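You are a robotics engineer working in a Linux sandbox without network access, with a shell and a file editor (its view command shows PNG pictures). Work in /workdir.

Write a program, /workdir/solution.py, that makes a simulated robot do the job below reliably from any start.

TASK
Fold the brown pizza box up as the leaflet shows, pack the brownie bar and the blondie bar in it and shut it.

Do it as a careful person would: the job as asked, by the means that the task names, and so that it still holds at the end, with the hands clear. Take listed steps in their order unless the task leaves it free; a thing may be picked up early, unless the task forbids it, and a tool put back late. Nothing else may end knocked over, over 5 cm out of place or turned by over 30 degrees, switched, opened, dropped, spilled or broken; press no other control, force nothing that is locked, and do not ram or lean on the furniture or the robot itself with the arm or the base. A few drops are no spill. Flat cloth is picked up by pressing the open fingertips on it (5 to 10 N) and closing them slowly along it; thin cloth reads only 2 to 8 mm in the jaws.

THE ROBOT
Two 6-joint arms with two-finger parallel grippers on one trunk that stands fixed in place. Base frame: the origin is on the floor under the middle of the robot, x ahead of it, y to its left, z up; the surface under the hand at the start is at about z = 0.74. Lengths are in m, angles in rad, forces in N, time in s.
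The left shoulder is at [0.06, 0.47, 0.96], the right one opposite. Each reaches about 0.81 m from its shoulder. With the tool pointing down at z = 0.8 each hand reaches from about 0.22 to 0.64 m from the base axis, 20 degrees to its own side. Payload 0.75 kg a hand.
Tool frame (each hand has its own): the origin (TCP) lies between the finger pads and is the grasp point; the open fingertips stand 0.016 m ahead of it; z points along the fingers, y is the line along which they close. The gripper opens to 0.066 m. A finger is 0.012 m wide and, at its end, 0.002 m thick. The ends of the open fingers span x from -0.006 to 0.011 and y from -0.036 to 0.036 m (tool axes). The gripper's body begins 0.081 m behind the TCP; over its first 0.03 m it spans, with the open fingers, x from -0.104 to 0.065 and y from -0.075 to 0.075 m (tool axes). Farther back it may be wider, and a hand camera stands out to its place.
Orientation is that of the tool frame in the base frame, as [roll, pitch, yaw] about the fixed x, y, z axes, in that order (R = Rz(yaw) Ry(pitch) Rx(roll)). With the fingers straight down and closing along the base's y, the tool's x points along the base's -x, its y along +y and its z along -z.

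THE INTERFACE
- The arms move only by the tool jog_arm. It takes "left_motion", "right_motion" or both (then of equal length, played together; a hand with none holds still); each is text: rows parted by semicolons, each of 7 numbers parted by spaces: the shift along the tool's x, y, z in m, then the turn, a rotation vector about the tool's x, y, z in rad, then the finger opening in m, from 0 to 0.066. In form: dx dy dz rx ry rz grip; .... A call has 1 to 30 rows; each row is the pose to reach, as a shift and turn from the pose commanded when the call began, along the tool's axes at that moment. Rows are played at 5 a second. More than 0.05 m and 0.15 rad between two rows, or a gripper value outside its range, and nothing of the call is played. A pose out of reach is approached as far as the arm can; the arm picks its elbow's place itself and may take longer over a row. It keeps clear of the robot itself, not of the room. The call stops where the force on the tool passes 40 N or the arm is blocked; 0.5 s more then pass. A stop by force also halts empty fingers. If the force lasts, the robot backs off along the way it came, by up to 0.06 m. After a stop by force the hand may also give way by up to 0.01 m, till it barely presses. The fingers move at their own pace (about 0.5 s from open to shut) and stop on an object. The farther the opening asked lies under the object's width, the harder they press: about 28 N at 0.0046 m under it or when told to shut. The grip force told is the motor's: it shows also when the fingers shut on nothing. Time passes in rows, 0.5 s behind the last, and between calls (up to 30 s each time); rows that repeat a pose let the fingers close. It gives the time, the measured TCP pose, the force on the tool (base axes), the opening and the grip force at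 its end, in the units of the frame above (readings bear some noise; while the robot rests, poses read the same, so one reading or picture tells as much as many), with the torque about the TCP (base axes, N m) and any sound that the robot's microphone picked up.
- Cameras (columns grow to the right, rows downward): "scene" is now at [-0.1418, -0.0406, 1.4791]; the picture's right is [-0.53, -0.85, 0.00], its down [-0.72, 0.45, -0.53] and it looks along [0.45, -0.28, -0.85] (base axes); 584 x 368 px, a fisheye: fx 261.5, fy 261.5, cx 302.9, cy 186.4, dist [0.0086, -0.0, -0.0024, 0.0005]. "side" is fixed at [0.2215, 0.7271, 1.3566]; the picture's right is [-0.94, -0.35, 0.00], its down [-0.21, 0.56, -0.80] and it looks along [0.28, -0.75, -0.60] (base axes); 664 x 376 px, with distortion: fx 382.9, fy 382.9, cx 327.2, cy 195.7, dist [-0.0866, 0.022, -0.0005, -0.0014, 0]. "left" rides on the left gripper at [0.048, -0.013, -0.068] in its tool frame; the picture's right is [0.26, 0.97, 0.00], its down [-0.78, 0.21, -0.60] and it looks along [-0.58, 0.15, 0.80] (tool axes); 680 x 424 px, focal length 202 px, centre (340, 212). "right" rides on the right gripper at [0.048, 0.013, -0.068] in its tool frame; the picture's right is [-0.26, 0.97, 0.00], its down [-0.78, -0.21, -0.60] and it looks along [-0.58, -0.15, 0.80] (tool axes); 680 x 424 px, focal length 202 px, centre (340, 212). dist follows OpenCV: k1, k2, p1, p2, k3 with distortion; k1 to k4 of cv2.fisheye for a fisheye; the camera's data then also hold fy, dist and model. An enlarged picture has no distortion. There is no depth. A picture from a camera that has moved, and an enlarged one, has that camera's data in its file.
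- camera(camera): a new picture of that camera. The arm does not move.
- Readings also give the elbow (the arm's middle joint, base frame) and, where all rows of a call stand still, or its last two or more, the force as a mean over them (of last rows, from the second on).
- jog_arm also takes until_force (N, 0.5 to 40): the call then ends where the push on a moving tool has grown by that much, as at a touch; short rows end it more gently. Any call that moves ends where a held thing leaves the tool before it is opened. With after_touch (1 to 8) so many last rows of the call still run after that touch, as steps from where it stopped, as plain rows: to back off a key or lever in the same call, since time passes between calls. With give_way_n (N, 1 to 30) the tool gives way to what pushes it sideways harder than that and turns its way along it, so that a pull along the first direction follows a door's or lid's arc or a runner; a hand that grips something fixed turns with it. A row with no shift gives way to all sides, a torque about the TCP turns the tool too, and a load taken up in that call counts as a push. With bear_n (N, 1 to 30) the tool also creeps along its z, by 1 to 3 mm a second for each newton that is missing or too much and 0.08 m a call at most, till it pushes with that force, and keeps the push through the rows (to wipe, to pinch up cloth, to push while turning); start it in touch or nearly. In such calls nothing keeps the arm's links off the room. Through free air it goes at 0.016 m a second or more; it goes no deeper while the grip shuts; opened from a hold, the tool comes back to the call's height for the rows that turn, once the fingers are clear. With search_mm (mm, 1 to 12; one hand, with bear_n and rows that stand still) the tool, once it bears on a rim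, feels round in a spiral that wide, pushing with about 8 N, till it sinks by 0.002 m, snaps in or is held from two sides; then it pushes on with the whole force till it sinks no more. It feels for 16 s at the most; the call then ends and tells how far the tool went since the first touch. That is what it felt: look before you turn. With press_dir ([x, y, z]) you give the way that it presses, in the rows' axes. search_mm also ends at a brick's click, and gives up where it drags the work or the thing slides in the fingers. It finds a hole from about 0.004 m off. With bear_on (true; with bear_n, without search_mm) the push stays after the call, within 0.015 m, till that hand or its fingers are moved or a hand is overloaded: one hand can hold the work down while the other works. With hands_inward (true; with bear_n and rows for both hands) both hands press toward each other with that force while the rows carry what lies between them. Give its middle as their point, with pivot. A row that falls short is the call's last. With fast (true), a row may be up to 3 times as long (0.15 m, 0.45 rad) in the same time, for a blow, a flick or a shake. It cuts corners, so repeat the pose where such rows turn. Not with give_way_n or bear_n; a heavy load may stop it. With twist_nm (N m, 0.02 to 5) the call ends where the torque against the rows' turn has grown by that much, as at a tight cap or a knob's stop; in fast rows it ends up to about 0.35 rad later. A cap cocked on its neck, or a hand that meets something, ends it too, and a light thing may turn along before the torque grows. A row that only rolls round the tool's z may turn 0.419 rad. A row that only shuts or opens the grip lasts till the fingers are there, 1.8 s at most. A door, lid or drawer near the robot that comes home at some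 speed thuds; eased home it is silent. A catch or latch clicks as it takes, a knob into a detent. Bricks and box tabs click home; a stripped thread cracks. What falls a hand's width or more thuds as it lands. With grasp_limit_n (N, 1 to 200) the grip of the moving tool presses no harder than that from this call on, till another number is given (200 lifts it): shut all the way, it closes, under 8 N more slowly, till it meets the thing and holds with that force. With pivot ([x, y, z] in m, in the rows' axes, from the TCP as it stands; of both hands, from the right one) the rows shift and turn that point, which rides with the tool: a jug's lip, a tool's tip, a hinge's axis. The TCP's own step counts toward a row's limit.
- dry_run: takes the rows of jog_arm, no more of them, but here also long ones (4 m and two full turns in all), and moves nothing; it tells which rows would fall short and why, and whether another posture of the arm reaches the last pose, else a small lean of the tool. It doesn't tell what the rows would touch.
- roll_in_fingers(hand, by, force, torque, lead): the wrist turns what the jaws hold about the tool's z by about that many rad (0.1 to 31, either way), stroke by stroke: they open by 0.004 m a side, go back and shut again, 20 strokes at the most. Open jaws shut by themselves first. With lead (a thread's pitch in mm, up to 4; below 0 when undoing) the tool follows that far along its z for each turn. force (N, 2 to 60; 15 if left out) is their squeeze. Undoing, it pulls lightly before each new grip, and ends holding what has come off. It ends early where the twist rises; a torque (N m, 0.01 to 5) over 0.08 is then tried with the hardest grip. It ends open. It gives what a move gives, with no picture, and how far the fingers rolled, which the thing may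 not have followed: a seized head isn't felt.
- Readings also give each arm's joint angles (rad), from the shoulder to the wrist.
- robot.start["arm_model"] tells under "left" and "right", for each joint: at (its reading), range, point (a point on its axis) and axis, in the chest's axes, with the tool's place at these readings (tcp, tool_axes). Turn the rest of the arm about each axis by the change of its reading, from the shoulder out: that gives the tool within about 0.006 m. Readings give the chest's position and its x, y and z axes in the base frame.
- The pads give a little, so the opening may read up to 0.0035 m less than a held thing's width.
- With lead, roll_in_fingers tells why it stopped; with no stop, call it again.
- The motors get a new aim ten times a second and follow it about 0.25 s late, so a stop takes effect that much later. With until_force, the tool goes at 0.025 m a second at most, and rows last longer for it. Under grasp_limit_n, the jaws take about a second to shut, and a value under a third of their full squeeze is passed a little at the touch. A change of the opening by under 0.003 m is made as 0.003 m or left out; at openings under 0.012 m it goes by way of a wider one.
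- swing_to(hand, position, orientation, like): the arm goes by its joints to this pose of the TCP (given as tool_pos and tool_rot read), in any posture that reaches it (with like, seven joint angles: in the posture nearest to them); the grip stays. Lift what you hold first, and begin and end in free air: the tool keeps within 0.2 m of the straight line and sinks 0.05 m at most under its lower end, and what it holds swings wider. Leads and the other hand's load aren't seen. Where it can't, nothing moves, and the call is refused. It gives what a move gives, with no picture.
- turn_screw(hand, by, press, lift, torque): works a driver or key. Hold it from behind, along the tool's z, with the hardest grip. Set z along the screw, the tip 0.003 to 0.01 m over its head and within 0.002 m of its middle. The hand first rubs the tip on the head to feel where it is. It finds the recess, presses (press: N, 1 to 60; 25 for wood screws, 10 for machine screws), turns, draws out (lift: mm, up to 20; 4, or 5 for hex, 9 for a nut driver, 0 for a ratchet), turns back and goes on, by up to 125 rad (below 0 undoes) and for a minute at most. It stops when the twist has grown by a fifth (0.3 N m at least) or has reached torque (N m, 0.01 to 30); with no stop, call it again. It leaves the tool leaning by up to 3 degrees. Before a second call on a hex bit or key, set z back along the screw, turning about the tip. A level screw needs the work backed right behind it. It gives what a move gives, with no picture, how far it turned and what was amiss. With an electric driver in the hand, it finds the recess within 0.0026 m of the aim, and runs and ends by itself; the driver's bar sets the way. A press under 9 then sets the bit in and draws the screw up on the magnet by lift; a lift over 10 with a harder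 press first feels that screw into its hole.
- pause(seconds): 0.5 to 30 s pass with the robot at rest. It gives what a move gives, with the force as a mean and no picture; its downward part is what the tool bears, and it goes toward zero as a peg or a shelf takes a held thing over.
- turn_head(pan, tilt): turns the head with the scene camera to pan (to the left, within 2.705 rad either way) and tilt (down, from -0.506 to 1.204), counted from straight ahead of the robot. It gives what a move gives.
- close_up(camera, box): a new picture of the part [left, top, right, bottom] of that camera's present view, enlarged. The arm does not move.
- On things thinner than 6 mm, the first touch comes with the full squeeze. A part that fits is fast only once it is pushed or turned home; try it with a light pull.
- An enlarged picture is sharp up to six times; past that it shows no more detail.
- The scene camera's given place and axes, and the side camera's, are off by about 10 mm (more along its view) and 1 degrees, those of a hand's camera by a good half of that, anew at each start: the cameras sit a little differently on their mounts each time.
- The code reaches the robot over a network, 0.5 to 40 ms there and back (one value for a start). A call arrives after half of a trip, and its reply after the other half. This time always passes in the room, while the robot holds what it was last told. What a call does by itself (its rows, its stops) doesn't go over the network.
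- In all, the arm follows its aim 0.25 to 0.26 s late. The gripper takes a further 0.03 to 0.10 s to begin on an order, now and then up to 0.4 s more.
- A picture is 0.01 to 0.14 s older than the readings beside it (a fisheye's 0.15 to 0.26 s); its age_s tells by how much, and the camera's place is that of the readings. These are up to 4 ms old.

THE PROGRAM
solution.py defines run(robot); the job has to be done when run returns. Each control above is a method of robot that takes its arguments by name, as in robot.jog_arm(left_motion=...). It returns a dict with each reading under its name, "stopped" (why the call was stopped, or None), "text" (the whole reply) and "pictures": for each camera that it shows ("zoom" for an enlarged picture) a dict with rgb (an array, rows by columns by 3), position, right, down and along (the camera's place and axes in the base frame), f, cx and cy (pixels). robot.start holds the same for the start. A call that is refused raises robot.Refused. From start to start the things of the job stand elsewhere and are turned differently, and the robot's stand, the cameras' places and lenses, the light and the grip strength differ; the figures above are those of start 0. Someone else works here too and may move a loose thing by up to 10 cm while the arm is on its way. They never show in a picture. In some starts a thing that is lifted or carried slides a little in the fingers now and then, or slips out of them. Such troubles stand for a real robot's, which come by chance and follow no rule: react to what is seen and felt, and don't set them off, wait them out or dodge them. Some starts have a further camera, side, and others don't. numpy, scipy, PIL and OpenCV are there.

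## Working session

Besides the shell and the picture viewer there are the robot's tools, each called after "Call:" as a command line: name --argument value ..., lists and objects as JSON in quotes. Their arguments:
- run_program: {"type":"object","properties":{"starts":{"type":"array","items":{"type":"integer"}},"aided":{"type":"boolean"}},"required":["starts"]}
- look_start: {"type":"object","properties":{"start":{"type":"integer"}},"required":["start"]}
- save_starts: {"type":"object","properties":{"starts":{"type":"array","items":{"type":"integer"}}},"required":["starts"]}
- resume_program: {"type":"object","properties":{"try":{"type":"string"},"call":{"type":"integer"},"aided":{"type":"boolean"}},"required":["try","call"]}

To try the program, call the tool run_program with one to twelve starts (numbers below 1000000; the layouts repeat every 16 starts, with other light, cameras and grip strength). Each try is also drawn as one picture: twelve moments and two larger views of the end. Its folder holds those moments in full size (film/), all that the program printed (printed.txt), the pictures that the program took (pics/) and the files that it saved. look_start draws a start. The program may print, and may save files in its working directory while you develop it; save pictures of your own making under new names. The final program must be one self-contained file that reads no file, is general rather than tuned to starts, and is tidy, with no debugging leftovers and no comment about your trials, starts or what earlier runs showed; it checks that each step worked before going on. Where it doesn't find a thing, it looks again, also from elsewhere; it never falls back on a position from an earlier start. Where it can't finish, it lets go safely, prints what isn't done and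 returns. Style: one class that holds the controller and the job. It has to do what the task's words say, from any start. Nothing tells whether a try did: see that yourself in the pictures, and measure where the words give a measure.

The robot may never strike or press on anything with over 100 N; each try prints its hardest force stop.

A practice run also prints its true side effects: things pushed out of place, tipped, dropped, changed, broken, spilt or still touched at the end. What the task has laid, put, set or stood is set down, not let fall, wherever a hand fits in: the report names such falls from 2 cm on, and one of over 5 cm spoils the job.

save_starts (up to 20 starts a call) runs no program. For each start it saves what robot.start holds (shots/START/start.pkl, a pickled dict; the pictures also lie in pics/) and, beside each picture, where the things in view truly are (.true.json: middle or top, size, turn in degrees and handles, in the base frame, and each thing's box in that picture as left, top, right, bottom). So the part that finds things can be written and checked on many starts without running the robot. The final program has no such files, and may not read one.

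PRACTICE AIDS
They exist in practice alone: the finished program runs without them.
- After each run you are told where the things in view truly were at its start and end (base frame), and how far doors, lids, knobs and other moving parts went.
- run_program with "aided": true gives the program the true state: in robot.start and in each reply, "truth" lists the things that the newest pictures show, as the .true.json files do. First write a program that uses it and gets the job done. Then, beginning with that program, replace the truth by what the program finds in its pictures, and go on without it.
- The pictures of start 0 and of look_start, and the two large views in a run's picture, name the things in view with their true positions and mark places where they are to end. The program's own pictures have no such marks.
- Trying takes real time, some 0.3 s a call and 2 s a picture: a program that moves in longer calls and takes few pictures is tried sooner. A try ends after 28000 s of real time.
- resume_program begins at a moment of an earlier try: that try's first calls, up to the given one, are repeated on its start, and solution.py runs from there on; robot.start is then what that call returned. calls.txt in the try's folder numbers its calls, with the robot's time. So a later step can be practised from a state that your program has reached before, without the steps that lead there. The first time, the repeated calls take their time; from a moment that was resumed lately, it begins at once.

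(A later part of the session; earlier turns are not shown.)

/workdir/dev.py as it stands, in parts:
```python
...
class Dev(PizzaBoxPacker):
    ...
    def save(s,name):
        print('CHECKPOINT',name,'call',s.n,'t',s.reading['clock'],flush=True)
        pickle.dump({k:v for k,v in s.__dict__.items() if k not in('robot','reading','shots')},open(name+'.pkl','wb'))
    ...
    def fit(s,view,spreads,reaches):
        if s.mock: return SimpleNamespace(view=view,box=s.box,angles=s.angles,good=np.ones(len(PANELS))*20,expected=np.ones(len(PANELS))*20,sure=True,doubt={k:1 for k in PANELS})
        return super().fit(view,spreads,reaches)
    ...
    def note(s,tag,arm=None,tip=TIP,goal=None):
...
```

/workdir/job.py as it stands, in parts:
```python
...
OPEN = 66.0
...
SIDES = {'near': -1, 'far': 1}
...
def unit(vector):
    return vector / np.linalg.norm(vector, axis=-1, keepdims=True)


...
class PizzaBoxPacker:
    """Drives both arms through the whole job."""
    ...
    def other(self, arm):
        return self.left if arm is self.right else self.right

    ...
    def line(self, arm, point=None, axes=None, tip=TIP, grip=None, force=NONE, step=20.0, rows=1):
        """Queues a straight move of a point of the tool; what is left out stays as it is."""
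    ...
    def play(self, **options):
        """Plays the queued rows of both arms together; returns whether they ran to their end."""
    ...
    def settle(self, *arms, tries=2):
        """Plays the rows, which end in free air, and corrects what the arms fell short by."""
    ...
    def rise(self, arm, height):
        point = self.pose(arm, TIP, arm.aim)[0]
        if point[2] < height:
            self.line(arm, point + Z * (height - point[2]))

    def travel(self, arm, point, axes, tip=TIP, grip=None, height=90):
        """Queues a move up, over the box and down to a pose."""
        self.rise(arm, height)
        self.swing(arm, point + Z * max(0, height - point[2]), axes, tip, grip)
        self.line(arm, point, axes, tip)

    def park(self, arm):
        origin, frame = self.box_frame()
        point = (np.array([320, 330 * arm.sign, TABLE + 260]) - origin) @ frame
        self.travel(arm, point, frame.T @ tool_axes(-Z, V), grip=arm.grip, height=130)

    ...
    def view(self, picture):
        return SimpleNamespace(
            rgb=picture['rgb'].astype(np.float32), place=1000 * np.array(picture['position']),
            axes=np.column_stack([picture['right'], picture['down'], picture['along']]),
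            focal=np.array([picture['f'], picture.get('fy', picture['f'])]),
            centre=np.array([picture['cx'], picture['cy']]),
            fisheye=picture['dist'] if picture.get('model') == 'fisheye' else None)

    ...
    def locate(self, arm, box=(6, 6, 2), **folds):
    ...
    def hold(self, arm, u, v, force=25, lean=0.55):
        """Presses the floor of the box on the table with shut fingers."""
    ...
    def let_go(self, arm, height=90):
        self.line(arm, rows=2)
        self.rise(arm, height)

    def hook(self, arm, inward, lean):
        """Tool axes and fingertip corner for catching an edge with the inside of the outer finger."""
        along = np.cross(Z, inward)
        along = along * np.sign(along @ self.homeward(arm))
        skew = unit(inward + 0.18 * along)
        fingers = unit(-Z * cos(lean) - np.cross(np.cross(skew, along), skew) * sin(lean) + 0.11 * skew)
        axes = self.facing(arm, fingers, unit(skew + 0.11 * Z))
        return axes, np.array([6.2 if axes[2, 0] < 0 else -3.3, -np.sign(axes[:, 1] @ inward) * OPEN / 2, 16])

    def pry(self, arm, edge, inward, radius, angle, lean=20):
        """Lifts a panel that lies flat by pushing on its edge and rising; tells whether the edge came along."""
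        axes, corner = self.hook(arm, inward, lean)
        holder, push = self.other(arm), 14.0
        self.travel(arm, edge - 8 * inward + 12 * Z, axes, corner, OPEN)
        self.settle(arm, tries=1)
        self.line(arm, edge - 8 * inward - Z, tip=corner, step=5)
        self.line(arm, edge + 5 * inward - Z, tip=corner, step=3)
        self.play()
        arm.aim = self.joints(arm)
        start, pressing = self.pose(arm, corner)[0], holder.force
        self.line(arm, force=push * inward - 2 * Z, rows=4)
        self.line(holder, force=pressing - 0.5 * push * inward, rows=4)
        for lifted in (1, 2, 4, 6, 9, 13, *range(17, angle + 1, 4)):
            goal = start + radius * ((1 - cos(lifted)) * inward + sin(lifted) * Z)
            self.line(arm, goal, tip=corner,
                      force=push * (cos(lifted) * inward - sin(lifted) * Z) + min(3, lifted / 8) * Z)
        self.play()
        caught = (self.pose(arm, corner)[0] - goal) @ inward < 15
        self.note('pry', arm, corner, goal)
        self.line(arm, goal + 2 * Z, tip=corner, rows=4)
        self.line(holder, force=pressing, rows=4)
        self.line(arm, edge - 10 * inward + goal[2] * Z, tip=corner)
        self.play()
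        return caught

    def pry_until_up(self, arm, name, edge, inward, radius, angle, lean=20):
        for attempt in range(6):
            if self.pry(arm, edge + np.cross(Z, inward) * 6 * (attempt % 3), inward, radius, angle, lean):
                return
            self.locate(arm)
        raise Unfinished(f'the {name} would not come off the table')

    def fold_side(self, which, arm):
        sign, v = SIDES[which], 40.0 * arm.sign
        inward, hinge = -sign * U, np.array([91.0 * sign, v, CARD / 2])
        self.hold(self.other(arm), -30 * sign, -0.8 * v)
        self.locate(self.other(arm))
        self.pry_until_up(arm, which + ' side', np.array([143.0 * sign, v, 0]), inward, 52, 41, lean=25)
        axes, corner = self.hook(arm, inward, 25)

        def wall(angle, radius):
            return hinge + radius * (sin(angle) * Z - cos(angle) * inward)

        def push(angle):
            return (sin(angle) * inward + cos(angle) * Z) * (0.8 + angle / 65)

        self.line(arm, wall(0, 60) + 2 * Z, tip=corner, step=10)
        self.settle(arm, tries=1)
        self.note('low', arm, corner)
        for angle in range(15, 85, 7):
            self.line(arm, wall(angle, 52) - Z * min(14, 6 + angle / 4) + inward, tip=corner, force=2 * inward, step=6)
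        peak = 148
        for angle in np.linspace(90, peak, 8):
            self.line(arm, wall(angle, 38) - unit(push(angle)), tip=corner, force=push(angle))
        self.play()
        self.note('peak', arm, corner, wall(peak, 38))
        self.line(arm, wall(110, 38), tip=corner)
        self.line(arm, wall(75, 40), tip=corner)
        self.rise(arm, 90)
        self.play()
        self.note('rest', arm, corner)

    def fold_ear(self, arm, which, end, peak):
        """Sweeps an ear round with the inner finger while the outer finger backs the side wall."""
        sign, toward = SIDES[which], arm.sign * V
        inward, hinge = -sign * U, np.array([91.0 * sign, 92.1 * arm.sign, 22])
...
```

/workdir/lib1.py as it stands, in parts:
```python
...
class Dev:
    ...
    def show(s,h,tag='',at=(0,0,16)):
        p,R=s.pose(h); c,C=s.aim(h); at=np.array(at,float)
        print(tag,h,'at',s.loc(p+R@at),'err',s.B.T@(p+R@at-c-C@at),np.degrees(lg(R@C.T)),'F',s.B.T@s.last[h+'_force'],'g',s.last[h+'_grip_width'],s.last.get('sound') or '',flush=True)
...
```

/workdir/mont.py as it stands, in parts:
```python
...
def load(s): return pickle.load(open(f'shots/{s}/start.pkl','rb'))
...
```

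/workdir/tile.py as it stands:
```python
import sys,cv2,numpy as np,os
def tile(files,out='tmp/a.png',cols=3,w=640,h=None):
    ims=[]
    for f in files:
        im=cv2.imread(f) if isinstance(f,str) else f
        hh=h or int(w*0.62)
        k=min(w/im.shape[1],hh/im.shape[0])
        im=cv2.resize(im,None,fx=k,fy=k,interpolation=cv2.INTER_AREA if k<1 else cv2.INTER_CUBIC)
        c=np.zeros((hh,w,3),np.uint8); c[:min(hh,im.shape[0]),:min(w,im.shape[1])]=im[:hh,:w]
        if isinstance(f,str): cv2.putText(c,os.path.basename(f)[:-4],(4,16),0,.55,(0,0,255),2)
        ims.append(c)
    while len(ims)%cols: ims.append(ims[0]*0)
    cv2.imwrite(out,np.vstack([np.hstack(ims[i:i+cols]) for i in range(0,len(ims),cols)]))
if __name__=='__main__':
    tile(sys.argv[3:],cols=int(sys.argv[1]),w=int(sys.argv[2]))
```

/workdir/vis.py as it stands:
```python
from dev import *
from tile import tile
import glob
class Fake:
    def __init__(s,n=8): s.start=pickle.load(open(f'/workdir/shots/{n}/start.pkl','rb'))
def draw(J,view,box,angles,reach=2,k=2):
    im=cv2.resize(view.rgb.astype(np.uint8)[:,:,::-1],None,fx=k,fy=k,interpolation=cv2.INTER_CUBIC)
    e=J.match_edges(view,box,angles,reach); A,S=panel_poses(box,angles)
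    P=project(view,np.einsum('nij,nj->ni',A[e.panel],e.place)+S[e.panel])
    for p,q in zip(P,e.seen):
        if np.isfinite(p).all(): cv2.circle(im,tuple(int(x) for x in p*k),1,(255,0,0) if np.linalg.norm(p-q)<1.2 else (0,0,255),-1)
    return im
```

Call:
run_program --starts '[4]' --aided true

```text
start 4: the program ran to its end; ended at 77 s after 40 calls; force stops 0; side effects: none; picture: runs/019_start4/film.png
truly, at the start (base frame, m): brown pizza box middle [0.343, -0.025, 0.741], turned -17.0 degrees; brownie bar middle [0.293, -0.313, 0.75], turned 20.0 degrees; brown pizza box inside top [0.343, -0.024, 0.742], turned -17.0 degrees; blondie bar middle [0.483, -0.318, 0.75], turned -19.0 degrees; brown pizza box left side middle [0.231, 0.009, 0.741], turned to 0.0 degrees (shut 90.0, open 0.0); brown pizza box front wall middle [0.308, -0.14, 0.741], turned to -0.0 degrees (shut 90.0, open 0.0); brown pizza box left front ear middle [0.196, -0.107, 0.741], turned to -0.0 degrees (shut 90.0, open 0.0); brown pizza box wall top middle [0.3, -0.168, 0.741], turned to -0.0 degrees (shut 90.0, open 0.0); brown pizza box back wall middle [0.378, 0.091, 0.741], turned to -0.0 degrees (shut 90.0, open 0.0); brown pizza box left back ear middle [0.266, 0.124, 0.741], turned to 0.0 degrees (shut 90.0, open 0.0); brown pizza box inner wall middle [0.291, -0.194, 0.741], turned to -0.0 degrees (shut 90.0, open 0.0); brown pizza box right side middle [0.455, -0.059, 0.741], turned to 0.0 degrees (shut 90.0, open 0.0); brown pizza box right front ear middle [0.419, -0.175, 0.741], turned to -0.0 degrees (shut 90.0, open 0.0); brown pizza box right back ear middle [0.489, 0.056, 0.741], turned to 0.0 degrees (shut 90.0, open 0.0); brown pizza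 box lid middle [0.412, 0.203, 0.741], turned to 0.0 degrees (shut 90.0, open 0.0); brown pizza box left lid wing middle [0.309, 0.238, 0.741], turned to 0.0 degrees (shut 90.0, open 0.0)
truly, at the end (base frame, m): brown pizza box middle [0.395, 0.0, 0.741], turned -3.0 degrees; brownie bar middle [0.293, -0.313, 0.75], turned 20.0 degrees; brown pizza box inside top [0.395, 0.001, 0.742], turned -3.0 degrees; blondie bar middle [0.483, -0.318, 0.75], turned -19.0 degrees; brown pizza box left lid wing middle [0.297, 0.246, 0.741], turned to 0.1 degrees (shut 90.0, open 0.0); brown pizza box lid flap middle [0.41, 0.35, 0.741], turned to 0.0 degrees (shut 90.0, open 0.0); brown pizza box lid middle [0.405, 0.237, 0.741], turned to 0.0 degrees (shut 90.0, open 0.0); brown pizza box inner wall middle [0.387, -0.177, 0.741], turned to -0.0 degrees (shut 90.0, open 0.0); brown pizza box wall top middle [0.388, -0.149, 0.741], turned to 0.4 degrees (shut 90.0, open 0.0); brown pizza box left back ear middle [0.283, 0.125, 0.741], turned to 0.0 degrees (shut 90.0, open 0.0); brown pizza box right lid wing middle [0.514, 0.236, 0.741], turned to 0.1 degrees (shut 90.0, open 0.0); brown pizza box left front ear middle [0.273, -0.116, 0.741], turned to 0.0 degrees (shut 90.0, open 0.0); brown pizza box front wall middle [0.389, -0.121, 0.741], turned to -0.0 degrees (shut 90.0, open 0.0); brown pizza box back wall middle [0.4, 0.12, 0.741], turned to -0.0 degrees (shut 90.0, open 0.0); brown pizza box right front ear middle [0.506, -0.127, 0.741], turned to 0.0 degrees (shut 90.0, open 0.0); brown pizza box right back ear middle [0.516, 0.114, 0.741], turned to 0.0 degrees (shut 90.0, open 0.0)
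truly, parts that move: brown pizza box left side turns from 90 (shut) to 0 (open) degrees: 0 at the start, 0 to 0.1 on the way, 0.1 at the end; brown pizza box front wall turns from 90 (shut) to 0 (open) degrees: -0 at the start, -0 to -0 on the way, -0 at the end; brown pizza box left front ear turns from 90 (shut) to 0 (open) degrees: -0 at the start, -0 to -0 on the way, 0 at the end; brown pizza box wall top turns from 90 (shut) to 0 (open) degrees: -0 at the start, -0 to 0.4 on the way, 0.4 at the end; brown pizza box back wall turns from 90 (shut) to 0 (open) degrees: -0 at the start, -0 to -0 on the way, -0 at the end; brown pizza box left back ear turns from 90 (shut) to 0 (open) degrees: 0 at the start, 0 to 0 on the way, 0 at the end; brown pizza box inner wall turns from 90 (shut) to 0 (open) degrees: -0 at the start, -0 to -0 on the way, -0 at the end; brown pizza box right side turns from 90 (shut) to 0 (open) degrees: 0 at the start, 0 to 0 on the way, 0 at the end
survey  BOX [-13.   11.    1.2]
368 of 462 
274 of 394 
266 of 311 
96 of 397 
235 of 297 
210 of 485 
376 of 441 
274 of 399 
336 of 393 
350 of 465 
262 of 339 
335 of 499 
calibrated  BOX [-3.8  1.5  0.4]
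[-1.1 -0.2 -0.2  2.6 -0.  -0.2] [ 6.6  0.1 -0.7] [-0.5  0.2 -0.3]
[ 0.1 -0.2  0.1 -0.8 -0.6 -2.6] [ 6.7  2.2 -3.3] [ 0.2 -0.3 -0.1]
43.433248961660794
left [-1.2 -1.6 -0.4] [-0.  -0.2  0. ]
left [-1.3 -3.2 -0.1] [-0.2 -0.3 -0.1]
left [-0.2  0.7 -0.2] [ 0.4 -0.2 -0.1]
left [ 0.8 -1.3  0.5] [-0.  -0.4 -0.2]
right [-0.6  1.1  0.4] [-0.1  0.1  0.1]
right [1.3 0.5 0.3] [0.  0.4 0.2]
right [-0.7  0.4 -0.2] [-0.1 -0.1 -0.2]
right [ 1.1  1.4 -0.3] [-0.1  0.4  0. ]
right [1.2 0.6 0.2] [-0.1  0.  -0. ]
right [0.2 0.4 0.2] [-0.1  0.  -0. ]
CHECKPOINT cal call 30 t 47.8
  fit#39 293/378  dbox [-1.7 -2.7 -2.8] dcam [0. 0. 0.] true-fit [-3.3  2.7 -0.2] 
dragged  BOX [-3.3  2.7 -0.2]
CHECKPOINT dragged call 40 t 77.4
```

```bash
cd /workdir && cat > show.py <<'E'
"""python3 show.py RUN n n n ... : overlay of fits on dumped views (camera fit from truth)"""
from vis import *
run=glob.glob(f'/workdir/runs/{sys.argv[1]}*')[0]; ims=[]
J=PizzaBoxPacker(Fake(0))
for n in sys.argv[2:]:
    d=pickle.load(open(f'{run}/view{int(n):03d}.pkl','rb')); v=d['view']; v.rgb=v.rgb.astype(np.float32)
    J.box=d['box']; J.angles.update(d['angles'])
    f=J.fit(v,{'box':(0,0,0),'camera':(15,3)},(30,20,12,6,3,2)); print(n,f.good.sum(),f.expected.sum(),f.view.place-v.place)
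    im=draw(J,f.view,f.box,f.angles); cv2.putText(im,n,(10,40),0,1.2,(0,0,255),2); ims.append(im)
tile(ims,cols=min(2,len(ims)),w=900,h=560)
E
ls runs/019_start4 | tr '\n' ' '; python3 show.py 019 7 9 11 15
```

```text
cal.pkl calls.txt dragged.pkl film film.png pics printed.txt sights.pkl solution.py view006.pkl view008.pkl view010.pkl view012.pkl view014.pkl view016.pkl view019.pkl view021.pkl view023.pkl view025.pkl view027.pkl view029.pkl view039.pkl Traceback (most recent call last):
  File "/workdir/show.py", line 6, in <module>
    d=pickle.load(open(f'{run}/view{int(n):03d}.pkl','rb')); v=d['view']; v.rgb=v.rgb.astype(np.float32)
                  ~~~~^^^^^^^^^^^^^^^^^^^^^^^^^^^^^^^^^^^^
FileNotFoundError: [Errno 2] No such file or directory: '/workdir/runs/019_start4/view007.pkl'
```

```bash
cd /workdir && python3 show.py 019 8 12 16 29
```

```text
8 274 394 [ 0.7 11.4  1. ]
12 306 367 [-4.8  7.7  0.2]
16 379 505 [-5.4  8.5  4.3]
29 337 499 [-5.2 -5.5  3.8]
```

View /workdir/tmp/a.png

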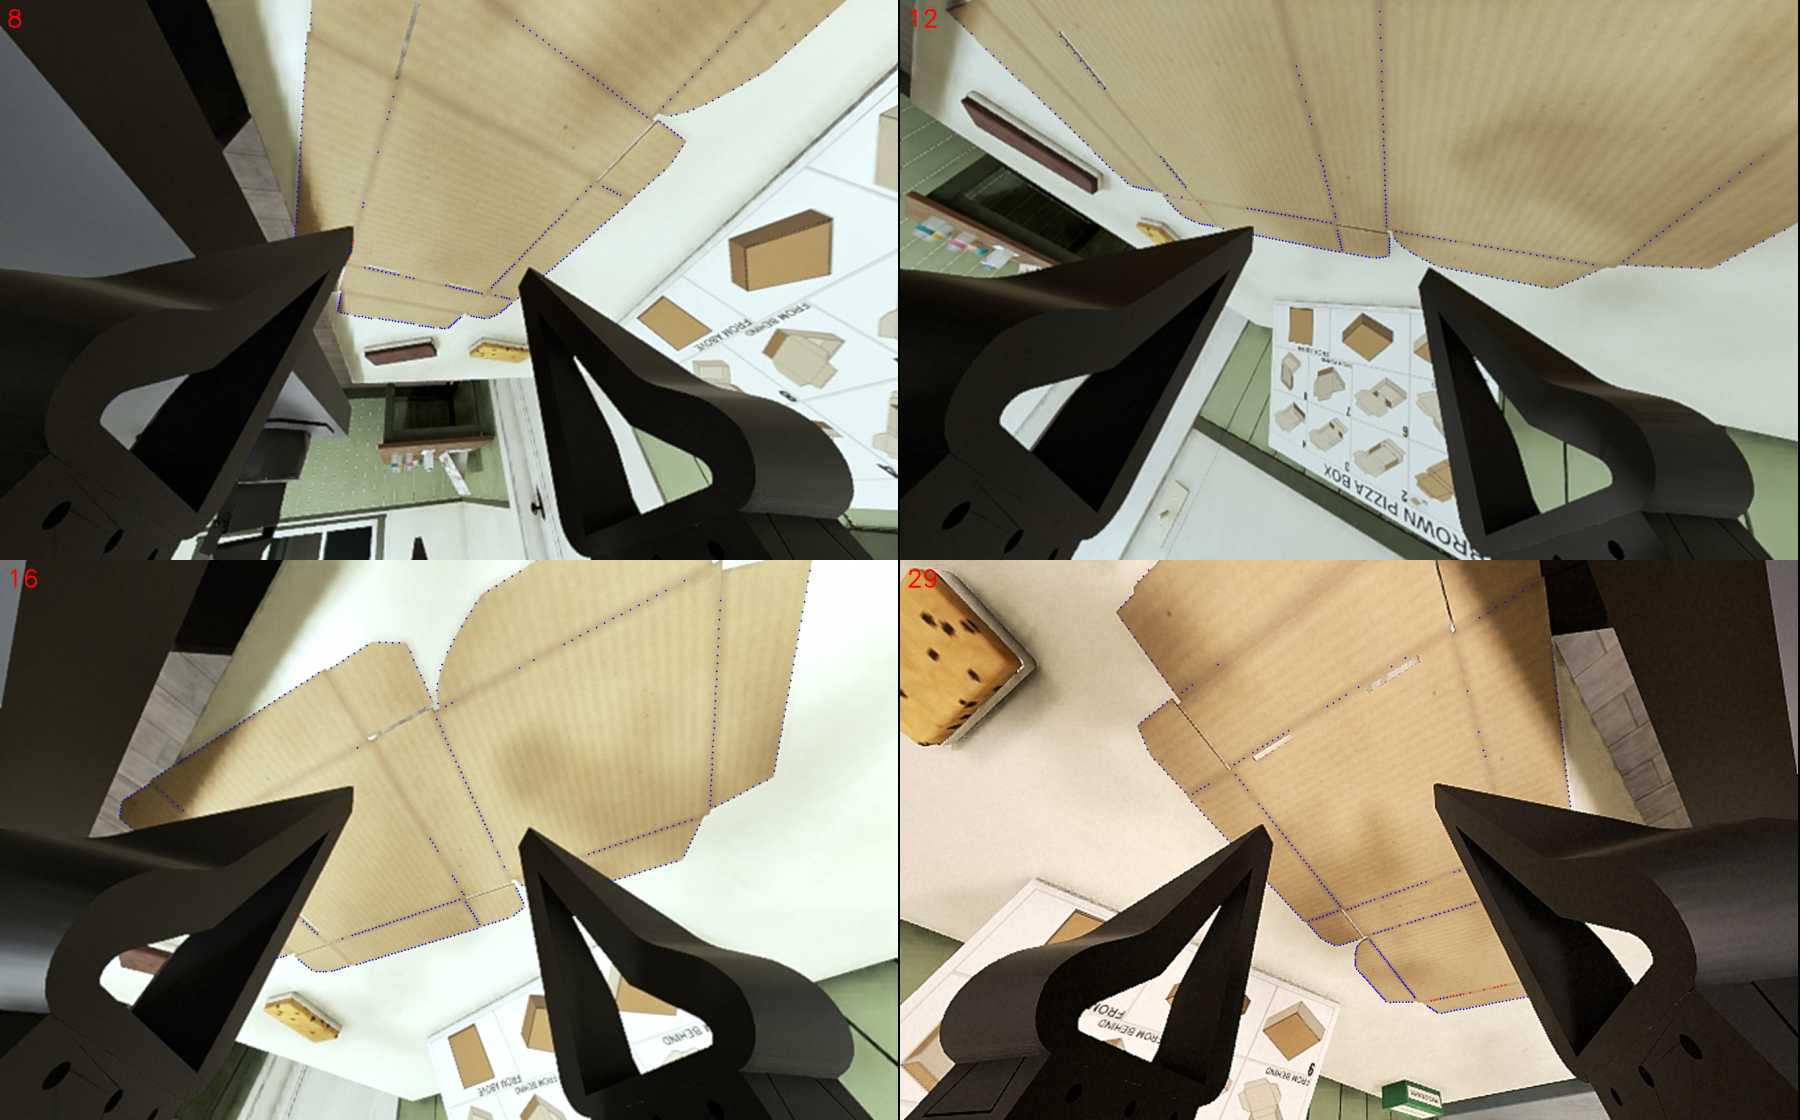

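```bash
cd /workdir
python3 - <<'E'
s=open('job.py').read()
s=s.replace("""        self.travel(arm, edge - 8 * inward + 12 * Z, axes, corner, OPEN)
        self.settle(arm, tries=1)
        self.line(arm, edge - 8 * inward - Z, tip=corner, step=5)
""","""        self.travel(arm, edge - 8 * inward + 40 * Z, axes, corner, OPEN)
        self.settle(arm, tries=1)
        self.locate(arm)
        self.line(arm, edge - 8 * inward + 8 * Z, axes, corner, step=12)
        self.line(arm, edge - 8 * inward - Z, tip=corner, step=5)
""")
s=s.replace("""                return
            self.locate(arm)
        raise""","""                return
        raise""")
s=s.replace("""        self.locate(self.other(arm))
        self.pry_until_up""","""        self.pry_until_up""")
s=s.replace("""        self.rise(arm, 90)
        self.play()
        self.note('rest', arm, corner)

    def fold_ear""","""        self.rise(arm, 90)
        self.play()
        self.note('rest', arm, corner)
        self.angles[which + ' side'] = 90
        self.locate(arm, **{which + ' side': 12, which + ' front ear': 8, which + ' back ear': 8})

    def fold_ear""")
open('job.py','w').write(s)
E
cat > solution.py <<'E'
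import sys; sys.path.insert(0,'/workdir')
from dev import *
def run(robot):
    J=Dev(robot,'019_start4/dragged')
    J.fold_side('near',J.right)
    J.let_go(J.left); J.play()
    J.save('near')
    J.park(J.left); J.park(J.right); J.play()
    J.fold_side('far',J.left)
    J.let_go(J.right); J.play()
    J.save('far')
E
python3 mock.py 4
```

```text
WARN posture right [ 1.1  0.5  1.9 -0.   0.2 -0.2] 6
WARN posture right [ 1.1  0.5  1.9 -0.   0.2 -0.2] 6
WARN posture right [ 1.1  0.6  1.9 -0.   0.2 -0.2] 6
WARN posture right [ 1.1  0.6  1.9 -0.   0.2 -0.2] 6
WARN posture right [ 1.1  0.6  1.9  0.   0.2 -0.2] 6
WARN posture right [ 1.1  0.6  1.9  0.   0.2 -0.2] 6
time 48 calls 17Traceback (most recent call last):
  File "/workdir/mock.py", line 39, in <module>
    with contextlib.redirect_stdout(f): runpy.run_path('/workdir/solution.py')['run'](m)
                                        ~~~~~~~~~~~~~~~~~~~~~~~~~~~~~~~~~~~~~~~~~~~~~^^^
  File "/workdir/solution.py", line 9, in run
    J.fold_side('far',J.left)
    ~~~~~~~~~~~^^^^^^^^^^^^^^
  File "/workdir/job.py", line 671, in fold_side
    self.pry_until_up(arm, which + ' side', np.array([143.0 * sign, v, 0]), inward, 52, 41, lean=25)
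    ~~~~~~~~~~~~~~~~~^^^^^^^^^^^^^^^^^^^^^^^^^^^^^^^^^^^^^^^^^^^^^^^^^^^^^^^^^^^^^^^^^^^^^^^^^^^^^^^
  File "/workdir/job.py", line 663, in pry_until_up
    if self.pry(arm, edge + np.cross(Z, inward) * 6 * (attempt % 3), inward, radius, angle, lean):
       ~~~~~~~~^^^^^^^^^^^^^^^^^^^^^^^^^^^^^^^^^^^^^^^^^^^^^^^^^^^^^^^^^^^^^^^^^^^^^^^^^^^^^^^^^^
  File "/workdir/dev.py", line 51, in pry
    def pry(s,*a,**k): return super().pry(*a,**k) or s.mock
                              ~~~~~~~~~~~^^^^^^^^
  File "/workdir/job.py", line 637, in pry
    self.travel(arm, edge - 8 * inward + 40 * Z, axes, corner, OPEN)
    ~~~~~~~~~~~^^^^^^^^^^^^^^^^^^^^^^^^^^^^^^^^^^^^^^^^^^^^^^^^^^^^^
  File "/workdir/job.py", line 345, in travel
    self.swing(arm, point + Z * max(0, height - point[2]), axes, tip, grip)
    ~~~~~~~~~~^^^^^^^^^^^^^^^^^^^^^^^^^^^^^^^^^^^^^^^^^^^^^^^^^^^^^^^^^^^^^
  File "/workdir/job.py", line 280, in swing
    goal = self.solve(arm, point - axes @ tip, axes, near=np.array([0, 0, 0, 0, 1.5, 0]))
  File "/workdir/job.py", line 253, in solve
    raise Unfinished(f'a pose is out of reach {arm.name} {point} {joints}')
job.Unfinished: a pose is out of reach left [121.   46.6 110.9] [ 0.6  1.3  0.2  0.4  1.6 -1.1]
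```

```bash
cd /workdir && python3 - <<'E'
s=open('job.py').read()
s=s.replace("""        sign, v = SIDES[which], 40.0 * arm.sign
""","""        sign = SIDES[which]
        v, lean = (45 + 15 * sign) * arm.sign, 22 + 10 * sign
""")
s=s.replace("inward, 52, 41, lean=25)\n        axes, corner = self.hook(arm, inward, 25)","inward, 52, 41, lean)\n        axes, corner = self.hook(arm, inward, lean)")
s=s.replace("skew = unit(inward + 0.18 * along)","skew = unit(inward + 0.12 * along)")
s=s.replace("self.hold(self.other(arm), -30 * sign, -0.8 * v)","self.hold(self.other(arm), -20 * sign, -55 * arm.sign, lean=0.4)")
open('job.py','w').write(s)
E
python3 mock.py 4
```

```text
time 73 calls 27
```

Call:
resume_program --try "019_start4" --call 40 --aided true

```text
start 4: the program crashed; ended at 150 s after 32 calls; force stops 0; side effects: bake box is still touched; picture: runs/020_start4/film.png
truly, at the start (base frame, m): brown pizza box middle [0.343, -0.025, 0.741], turned -17.0 degrees; brownie bar middle [0.293, -0.313, 0.75], turned 20.0 degrees; brown pizza box inside top [0.343, -0.024, 0.742], turned -17.0 degrees; blondie bar middle [0.483, -0.318, 0.75], turned -19.0 degrees; brown pizza box left side middle [0.231, 0.009, 0.741], turned to 0.0 degrees (shut 90.0, open 0.0); brown pizza box front wall middle [0.308, -0.14, 0.741], turned to -0.0 degrees (shut 90.0, open 0.0); brown pizza box left front ear middle [0.196, -0.107, 0.741], turned to -0.0 degrees (shut 90.0, open 0.0); brown pizza box wall top middle [0.3, -0.168, 0.741], turned to -0.0 degrees (shut 90.0, open 0.0); brown pizza box back wall middle [0.378, 0.091, 0.741], turned to -0.0 degrees (shut 90.0, open 0.0); brown pizza box left back ear middle [0.266, 0.124, 0.741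], turned to 0.0 degrees (shut 90.0, open 0.0); brown pizza box inner wall middle [0.291, -0.194, 0.741], turned to -0.0 degrees (shut 90.0, open 0.0); brown pizza box right side middle [0.455, -0.059, 0.741], turned to 0.0 degrees (shut 90.0, open 0.0); brown pizza box right front ear middle [0.419, -0.175, 0.741], turned to -0.0 degrees (shut 90.0, open 0.0); brown pizza box right back ear middle [0.489, 0.056, 0.741], turned to 0.0 degrees (shut 90.0, open 0.0); brown pizza box lid middle [0.412, 0.203, 0.741], turned to 0.0 degrees (shut 90.0, open 0.0); brown pizza box left lid wing middle [0.309, 0.238, 0.741], turned to 0.0 degrees (shut 90.0, open 0.0)
truly, at the end (base frame, m): brown pizza box middle [0.395, 0.0, 0.741], turned -2.0 degrees; brownie bar middle [0.293, -0.313, 0.75], turned 20.0 degrees; brown pizza box inside top [0.395, 0.001, 0.742], turned -2.0 degrees; blondie bar middle [0.483, -0.318, 0.75], turned -19.0 degrees; brown pizza box left side middle [0.278, 0.004, 0.741], turned to 0.1 degrees (shut 90.0, open 0.0); brown pizza box back wall middle [0.399, 0.12, 0.741], turned to 0.2 degrees (shut 90.0, open 0.0); brown pizza box right side middle [0.512, -0.005, 0.741], turned to 0.2 degrees (shut 90.0, open 0.0); brown pizza box right back ear middle [0.516, 0.115, 0.741], turned to 0.2 degrees (shut 90.0, open 0.0); brown pizza box left front ear middle [0.273, -0.117, 0.741], turned to 0.5 degrees (shut 90.0, open 0.0); brown pizza box left back ear middle [0.283, 0.124, 0.741], turned to 0.3 degrees (shut 90.0, open 0.0); brown pizza box front wall middle [0.39, -0.121, 0.741], turned to 0.1 degrees (shut 90.0, open 0.0); brown pizza box lid middle [0.404, 0.237, 0.741], turned to -0.2 degrees (shut 90.0, open 0.0); brown pizza box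 wall top middle [0.389, -0.149, 0.741], turned to 0.3 degrees (shut 90.0, open 0.0); brown pizza box right front ear middle [0.506, -0.126, 0.741], turned to -0.0 degrees (shut 90.0, open 0.0); brown pizza box right lid wing middle [0.512, 0.237, 0.741], turned to 0.1 degrees (shut 90.0, open 0.0); brown pizza box inner wall middle [0.388, -0.177, 0.741], turned to -0.0 degrees (shut 90.0, open 0.0)
truly, parts that move: brown pizza box left side turns from 90 (shut) to 0 (open) degrees: 0 at the start, 0 to 1.6 on the way, 0.1 at the end; brown pizza box front wall turns from 90 (shut) to 0 (open) degrees: -0 at the start, -0 to 0.2 on the way, 0.1 at the end; brown pizza box left front ear turns from 90 (shut) to 0 (open) degrees: -0 at the start, -0 to 0.5 on the way, 0.5 at the end; brown pizza box wall top turns from 90 (shut) to 0 (open) degrees: -0 at the start, -0 to 0.4 on the way, 0.3 at the end; brown pizza box back wall turns from 90 (shut) to 0 (open) degrees: -0 at the start, -0 to 0.2 on the way, 0.2 at the end; brown pizza box left back ear turns from 90 (shut) to 0 (open) degrees: 0 at the start, 0 to 0.3 on the way, 0.3 at the end; brown pizza box inner wall turns from 90 (shut) to 0 (open) degrees: -0 at the start, -0 to -0 on the way, -0 at the end; brown pizza box right side turns from 90 (shut) to 0 (open) degrees: 0 at the start, 0 to 0.2 on the way, 0.2 at the end
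  fit#44 250/408  dbox [ 1.8 -0.3 -0.3] dcam [-0.1  0.  -0.2] true-fit [-5.1  3.   0.1] 
pry err [ 33.6 -14.5  -2.2]  BOX [-5.1  3.   0.8]
  fit#49 229/406  dbox [0.1 0.1 0.1] dcam [-0.  -0.  -0.4] true-fit [-5.3  2.9  0.7] 
pry err [ 33.6 -16.8  -4. ] NS=2
  fit#54 233/409  dbox [ 0.  -0.3 -0. ] dcam [-0.   0.  -0.4] true-fit [-5.3  3.2  0.7] 
pry err [ 33.7 -16.1  -4.1] 
  fit#59 231/411  dbox [ 0.  -0.1  0.1] dcam [-0.   0.  -0.3] true-fit [-5.4  3.3  0.6] 
pry err [ 29.9 -14.5  -2.8] 
  fit#64 221/417  dbox [-0.   0.3 -0. ] dcam [ 0.  -0.  -0.3] true-fit [-5.3  3.   0.6] 
pry err [ 33.7 -16.5  -3.6] 
  fit#69 238/409  dbox [-0.3 -0.1  0.1] dcam [ 0.   0.  -0.3] true-fit [-5.1  3.1  0.5] 
pry err [ 35.3 -15.8  -3.5] 
Traceback (most recent call last):
  File "solution.py", line 5, in run
    J.fold_side('near',J.right)
    ~~~~~~~~~~~^^^^^^^^^^^^^^^^
  File "/workdir/job.py", line 672, in fold_side
    self.pry_until_up(arm, which + ' side', np.array([143.0 * sign, v, 0]), inward, 52, 41, lean)
    ~~~~~~~~~~~~~~~~~^^^^^^^^^^^^^^^^^^^^^^^^^^^^^^^^^^^^^^^^^^^^^^^^^^^^^^^^^^^^^^^^^^^^^^^^^^^^
  File "/workdir/job.py", line 665, in pry_until_up
    raise Unfinished(f'the {name} would not come off the table')
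job.Unfinished: the near side would not come off the table
```

```bash
cd /workdir && cat runs/016_start8/solution.py; cat runs/016_start8/printed.txt | head -50; cat runs/020_start4/calls.txt | cut -c1-260 | sed -n 38,50p
```

```text
import sys; sys.path.insert(0,'/workdir')
from lib1 import *
def run(robot):
    d=Dev(robot); d.box()
    d.take(robot.turn_head(pan=0,tilt=.9))
    Rl=axes(d.D(0.2,-.5,-.87),d.D(1,0,0)); T=(1.5,0,16)
    d.go('left',d.W(60,-10,40),Rl,at=T,fix=2,g=0)
    d.go('left',d.W(60,-10,6),Rl,at=T,step=8)
    d.go('left',d.W(60,-10,6),Rl,at=T,F=(0,0,-27),n=3); d.look('left','right'); d.box()
    v=-15
    def st():
        p,R=d.pose('right'); x=d.loc(p+R@at)-d.loc(p0); print('(%.1f %.1f %.1f: %.1f)'%(*x,52*sd(d.truth['left side']['now'])),end=' ')
    first=True
    for t,roll,yaw,F in((6,0,0,12),(6,20,10,12),(6,20,-10,12),(6,20,0,12),(15,0,0,12),(6,0,15,12),(6,0,0,8),(25,0,0,12),(6,-15,0,12),(6,0,0,18)):
        R=rv(d.D(0,0,1)*np.radians(yaw))@rv(d.D(1,0,0)*np.radians(roll))@axes(d.D(sd(t),0,-cd(t)),-d.D(cd(t),0,sd(t)))
        at=np.array((1.5,33,16.))
        if roll: at[0]=6.2 if R[2,0]<0 else -3.3
        if first: d.go('right',d.W(-155,v,60),R,at=at); d.look('right'); first=False
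        d.box(); d.go('right',d.W(-150,v,12),R,at=at,fix=1)
        d.jog({'right':d.chain('right',[dict(p=d.W(-150,v,0),step=5),dict(p=d.W(-138,v,0),step=3)],at=at)}); print('\n',t,roll,yaw,F,end=' ')
        d.anchor('right'); p,R=d.aim('right'); p0=p+R@at; print(d.loc(p0),d.truth['left side']['now'],end=' ')
        d.go('right',p0,F=d.D(F,0,-2),n=4,at=at); st()
        for a in(1,2,4,6,9,13):
            d.go('right',p0+d.D(52-52*cd(a),0,52*sd(a)),F=d.D(cd(a),0,-sd(a))*F+[0,0,a/8],at=at); st()
        d.jog({'right':d.chain('right',[dict(p=d.W(-152,v,15)),dict(p=d.W(-152,v,30)),dict(p=d.W(-125,v,30)),dict(p=d.W(-125,v,0),step=10),dict(p=d.W(-125,v,0),F=(0,0,-6),n=2),dict(p=d.W(-125,v,12))],at=at)})

 6 0 0 12 [-144.6  -12.8   -0.3] 0.0 (2.2 -0.7 -0.4: 0.0) (2.3 -0.7 -0.3: 0.1) (2.3 -0.7 -0.1: 0.2) (2.3 -0.9 2.7: 3.0) (2.7 -0.9 3.9: 4.3) (2.6 -0.7 6.3: 6.3) (3.2 -0.8 9.1: 9.4) 
 6 20 10 12 [-145.6  -12.4    0.6] 0.0 (1.9 0.0 -0.3: -0.0) (2.1 0.0 -0.2: 0.0) (2.2 -0.0 0.0: 0.4) (2.0 0.1 1.5: 1.6) (2.2 -0.0 3.3: 3.6) (2.9 0.1 5.8: 6.1) (3.2 -0.1 10.2: 10.4) 
 6 20 -10 12 [-146.   -10.9    0.6] 0.0 (3.3 1.5 0.6: -0.0) (22.3 -7.6 2.2: 0.0) (41.5 -17.8 6.3: 0.0) (41.7 -18.0 8.9: 0.0) (42.4 -17.2 11.6: 0.0) (42.5 -16.9 14.4: 0.0) (42.3 -16.9 16.4: 0.0) 
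 6 20 0 12 [-144.4  -13.5    0.6] 0.0 (1.4 -1.1 -0.3: 0.0) (1.5 -2.2 -0.2: 0.0) (4.8 -1.4 2.3: -0.0) (42.3 -19.3 10.1: 0.0) (41.6 -19.6 12.6: 0.0) (41.3 -19.9 13.6: 0.0) (41.2 -19.9 16.2: 0.0) 
 15 0 0 12 [-144.3  -12.7   -0. ] 0.0 (1.1 0.0 -0.3: 0.0) (1.1 -0.3 0.6: 0.4) (2.0 0.6 1.1: 0.4) (1.8 0.7 2.4: 1.5) (1.9 0.7 2.7: 1.8) (2.3 0.5 5.0: 4.0) (2.7 0.6 9.0: 7.8) 
 6 0 15 12 [-145.3  -12.7   -0.4] 0.0 (0.4 0.6 -0.3: 0.0) (0.5 0.5 -0.2: 0.1) (0.8 0.4 0.5: 0.8) (1.0 0.5 0.8: 1.2) (1.3 1.1 2.6: 2.8) (1.8 1.2 5.4: 5.6) (2.3 1.2 10.4: 10.5) 
 6 0 0 8 [-143.6  -14.7    0.2] 0.0 (0.4 -2.7 -0.4: 0.0) (0.5 -2.4 -0.4: 0.0) (0.4 -2.7 -0.1: 0.0) (27.6 -15.9 7.6: 0.0) (28.4 -15.4 8.3: 0.0) (28.6 -15.3 11.0: 0.0) (29.0 -14.8 15.2: 0.0) 
 25 0 0 12 [-143.7  -12.2    0.2] 0.0 (0.8 -1.8 0.0: 0.0) (0.9 -1.6 0.0: 0.0) (2.0 -1.6 1.8: -0.0) (40.5 -23.4 8.0: 0.0) (40.7 -23.3 10.1: 0.0) (41.2 -22.6 13.6: 0.0) (41.1 -22.3 16.6: 0.0) 
 6 -15 0 12 [-143.6  -11.8   -0.9] 0.0 (0.7 0.8 -0.0: 0.0) (0.8 1.4 -0.0: 0.0) (0.7 1.0 1.2: 0.0) (26.2 -7.8 10.2: 0.0) (26.4 -7.7 10.2: 0.0) (26.3 -7.7 10.1: 0.0) (26.1 -9.8 11.2: 0.0) 
 6 0 0 18 [-143.4  -14.    -0.5] 0.0 (5.8 -2.5 -0.1: -0.0) (6.1 -2.4 0.0: 0.1) (6.1 -2.6 0.3: 0.4) (6.9 -2.3 3.7: 3.6) (7.4 -2.0 5.1: 5.3) (7.6 -1.7 7.5: 7.9) (8.4 -1.7 10.4: 10.9) 38 73.7 s jog_arm
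39 73.8 s camera
40 77.4 s jog_arm
41 83.0 s jog_arm
42 85.3 s jog_arm
43 90.1 s jog_arm
44 90.1 s camera
45 92.8 s jog_arm
46 96.8 s jog_arm
47 98.5 s jog_arm
48 100.7 s jog_arm
49 100.7 s camera
50 103.4 s jog_arm
```

```bash
cd /workdir && cat lib1.py | head -120; python3 show.py 020 44
```

```text
import numpy as np, pickle, time
from scipy.spatial.transform import Rotation as Rot
np.set_printoptions(precision=1,suppress=True,linewidth=200)
def rv(v): return Rot.from_rotvec(v).as_matrix()
def lg(R): return Rot.from_matrix(R).as_rotvec()
def unit(v): v=np.asarray(v,float); return v/np.linalg.norm(v)
def rx(a): c,s=np.cos(a),np.sin(a); return np.array([[1,0,0],[0,c,-s],[0,s,c]])
def ry(a): c,s=np.cos(a),np.sin(a); return np.array([[c,0,s],[0,1,0],[-s,0,c]])
def rz(a): c,s=np.cos(a),np.sin(a); return np.array([[c,-s,0],[s,c,0],[0,0,1]])
DOWN=np.diag([-1.,1,-1]); FL=np.array([[0,0,1],[0,1,0],[-1,0,0.]]); IDX=[0,1,3,4,5,6]
SG={'left':1,'right':-1}
LO=np.array([-3.05,-1.81,.035,-3.05,-1.83,-3.05]); HI=np.array([3.05,1.22,3.1,3.05,2.2,3.05])
CEN=np.array([0,17,11,0,2,0])*1e-3; HW=np.array([6,14,8,5,5,6])*1e-3; KP=np.array([75,250,240,70,90,30.])
def fk(q,sg,jac=False):
    R=rz(-sg*q[0]); p=np.array([60,470.*sg,960]); A=[np.array([0,0,-sg]),R[:,1]];P=[p,p]
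    R=R@ry(q[1]); p=p+R@[60,0,300]; A+=[R[:,1]];P+=[p]
    R=R@ry(q[2]-np.pi/2); p=p+R[:,0]*300; A+=[-sg*R[:,0]];P+=[p]*3
    R=R@rx(-sg*q[3]); A+=[R[:,1]]
    R=R@ry(q[4]); A+=[-sg*R[:,0]]
    R=R@rx(-sg*q[5]); p=p+R[:,0]*199.7
    if jac: A=np.array(A); return np.vstack([np.cross(A,p-np.array(P)).T/1000,A.T])
    return p,R@FL
def ik(p,R,sg,near):
    w=p-R[:,2]*199.7-[60,470*sg,960]; r=np.hypot(w[0],w[1]); d=np.hypot(r,w[2]); a=np.hypot(60,300); e=np.arctan2(60,300)
    if d>a+300-2: raise ValueError(f'reach {d:.0f}')
    q1=-sg*np.arctan2(w[1],w[0]); q2=np.arctan2(r,w[2])-np.arccos((a*a+d*d-9e4)/(2*a*d))-e
    q3=np.pi-np.arccos((a*a+9e4-d*d)/(600*a))+e
    M=(rz(-sg*q1)@ry(q2+q3-np.pi/2)).T@R@FL.T; best=None
    for s in(1,-1):
        q5=s*np.arccos(np.clip(M[0,0],-1,1)); q4=np.arctan2(s*M[1,0],-s*M[2,0]); q6=np.arctan2(s*M[0,1],s*M[0,2])
        q=np.array([q1,q2,q3,-sg*q4,q5,-sg*q6])
        if best is None or abs(q-near).sum()<abs(best-near).sum(): best=q
    return best
def axes(z,y):
    z=unit(z); y=np.asarray(y,float); y=unit(y-z*(z@y)); return np.array([np.cross(y,z),y,z]).T
def proj(c,P):
    d=P/1000-c['position']; x=d@c['right']; y=d@c['down']; z=d@c['along']
    a,b=x/z,y/z
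    if c.get('model')=='fisheye':
        r=np.hypot(a,b); th=np.arctan(r); k=c['dist']; td=th*(1+k[0]*th**2+k[1]*th**4+k[2]*th**6+k[3]*th**8); a,b=a*td/r,b*td/r
    elif 'dist' in c:
        k1,k2,p1,p2,k3=c['dist']; r2=a*a+b*b; s=1+k1*r2+k2*r2**2+k3*r2**3
        a,b=a*s+2*p1*a*b+p2*(r2+2*a*a), b*s+p1*(r2+2*b*b)+2*p2*a*b
    return c['f']*a+c['cx'],c.get('fy',c['f'])*b+c['cy']
HS=('left','right')
class Dev:
    def __init__(s,robot,state=None):
        s.r=robot; s.last=robot.start; s.truth={}; s.log=[]; s.n=0
        s.dq={'left':np.radians([-.8,-.1,-.1,.7,1.6,-3.4]),'right':np.radians([.8,.3,.1,-2.1,-.8,.2])}
        s.qc={h:s.qread(h) for h in HS}; s.qd={h:s.qread(h) for h in HS}; s.dir={h:np.zeros(6) for h in HS}; s.F={h:np.zeros(3) for h in HS}
        s.g={h:s.last[h+'_grip_width']*1000 for h in HS}
        s.take(robot.start); s.n=0
        if state: s.__dict__.update(pickle.load(open(state,'rb')))
    def save(s,name):
        print('CHECKPOINT',name,'call',s.n); pickle.dump({k:v for k,v in s.__dict__.items() if k not in('r','log','last')},open(name+'.pkl','wb'))
    def qread(s,h):
        return ik(np.array(s.last[h+'_tool_pos'])*1000,Rot.from_euler('xyz',s.last[h+'_tool_rot']).as_matrix(),SG[h],np.array(s.last[h+'_joint angles'])[IDX])
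    def pose(s,h): return fk(s.qread(h)+s.dq[h],SG[h])
    def aim(s,h): return fk(s.qd[h]+s.dq[h],SG[h])
    def take(s,r):
        s.n+=1
        if 'left_tool_pos' in r: s.last=r
        for t in r.get('truth') or []: s.truth[t['name'].replace('brown pizza box ','')]=t
        return r
    def jog(s,paths,free=False,**kw):
        a={}; n=max(len(p) for p in paths.values()); Q={}
        for h,path in paths.items():
            sg=SG[h]; path=path+[path[-1]]*(n-len(path)); qs=[]; qd=s.qd[h]
            for p,R,g,F in path:
                q=ik(p,R,sg,qd+s.dq[h])-s.dq[h]
                if (q<LO).any() or (q>HI).any(): raise ValueError(f'limit {q}')
                s.dir[h]=np.clip(s.dir[h]+(q-qd)/.002,-1,1); qd=q
                qs.append((q-CEN+HW*s.dir[h]+fk(q,sg,True)[:3].T@F/KP,g))
            Q[h]=qs; s.qd[h]=qd; s.g[h]=g; s.F[h]=F
        for i in range(0,n,30):
            for h in paths:
                p0,R0=fk(s.qc[h],SG[h]); rows=[]
                for q,g in Q[h][i:i+30]:
                    p,R=fk(q,SG[h]); rows.append(' '.join(f'{x:.6f}' for x in(*(R0.T@(p-p0)/1000),*lg(R0.T@R),g/1000)))
                a[h+'_motion']='; '.join(rows); s.qc[h]=q
            r=s.take(s.r.jog_arm(**a,**kw))
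            if r['stopped']:
                print('STOP',r['stopped'])
                for h in paths: s.qd[h]=s.qread(h); s.qc[h]=s.qread(h)-CEN
                break
        for h in paths:
            s.log.append((h,s.qread(h),s.qc[h].copy(),s.F[h],s.dir[h].copy(),s.last[h+'_force'],s.last[h+'_torque']))
            if free:
                q=s.qread(h); s.qc[h]=s.qc[h]+(q-s.qd[h]); s.qd[h]=q
        return r
    def line(s,h,p=None,R=None,g=None,F=(0,0,0),step=25,n=None,at=(0,0,0),start=None):
        p0,R0,g0,F0=start or (*s.aim(h),s.g[h],s.F[h]); at=np.array(at,float); p0=p0+R0@at
        p=p0 if p is None else np.array(p,float); R=R0 if R is None else R; g=g0 if g is None else g; F=np.array(F,float)
        w=lg(R0.T@R); n=n or max(1,int(np.ceil(max(np.linalg.norm(p-p0)/step,np.linalg.norm(w)/.09,np.linalg.norm(F-F0)/4))))
        return [(p0+(p-p0)*t-R0@rv(w*t)@at,R0@rv(w*t),g,F0+(F-F0)*t) for t in np.arange(1,n+1)/n]
    def go(s,h,p=None,R=None,g=None,F=(0,0,0),step=25,n=None,at=(0,0,0),fix=0,**kw):
        path=s.line(h,p,R,g,F,step,n,at); r=s.jog({h:path+path[-1:]*(fix>0)},free=fix>0,**kw)
        for i in range(fix-1):
            if np.linalg.norm(s.pose(h)[0]-path[-1][0])>1.2: r=s.jog({h:path[-1:]*2},free=True)
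        return r
    def anchor(s,h): s.qd[h]=s.qread(h)
    def chain(s,h,pts,**kw):
        path=[]
        for k in pts: path+=s.line(h,**{**kw,**k},start=path[-1] if path else None)
        return path
    def show(s,h,tag='',at=(0,0,16)):
        p,R=s.pose(h); c,C=s.aim(h); at=np.array(at,float)
        print(tag,h,'at',s.loc(p+R@at),'err',s.B.T@(p+R@at-c-C@at),np.degrees(lg(R@C.T)),'F',s.B.T@s.last[h+'_force'],'g',s.last[h+'_grip_width'],s.last.get('sound') or '',flush=True)
    def box(s):
        t=s.truth['brown pizza box']; c=np.array(t['centre'])*1000
        ax=np.array(s.truth['back wall']['axis']); a=np.arctan2(ax[1],ax[0]); y=np.radians(t['yaw']); y=y+np.round((a-y)/(np.pi/2))*np.pi/2
        s.c=np.array([c[0],c[1],740]); s.B=rz(y); return s.c,s.B
    def W(s,u,v,z=0): return s.c+s.B@np.array([u,v,z])
    def loc(s,p): return (p-s.c)@s.B
    def D(s,u,v,z=0): return s.B@np.array([u,v,z],float)
    def ang(s,*n):
        t=s.truth['brown pizza box']
        print('   ',{k:s.truth[k]['now'] for k in (n or s.truth) if k in s.truth and 'now' in s.truth[k] and (n or abs(s.truth[k]['now'])>.5)},t['centre'],t['yaw'],t['tilt'],flush=True)
    def look(s,*c):
        for x in c: r=s.take(s.r.camera(camera=x))
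44 250 408 [-5.2  2.8 -0.4]
```

```bash
cd /workdir && sed -i 's/skew = unit(inward + 0.12 \* along)/skew = unit(inward - 0.25 * along)/' job.py && python3 mock.py 4
```

```text
time 73 calls 27
```

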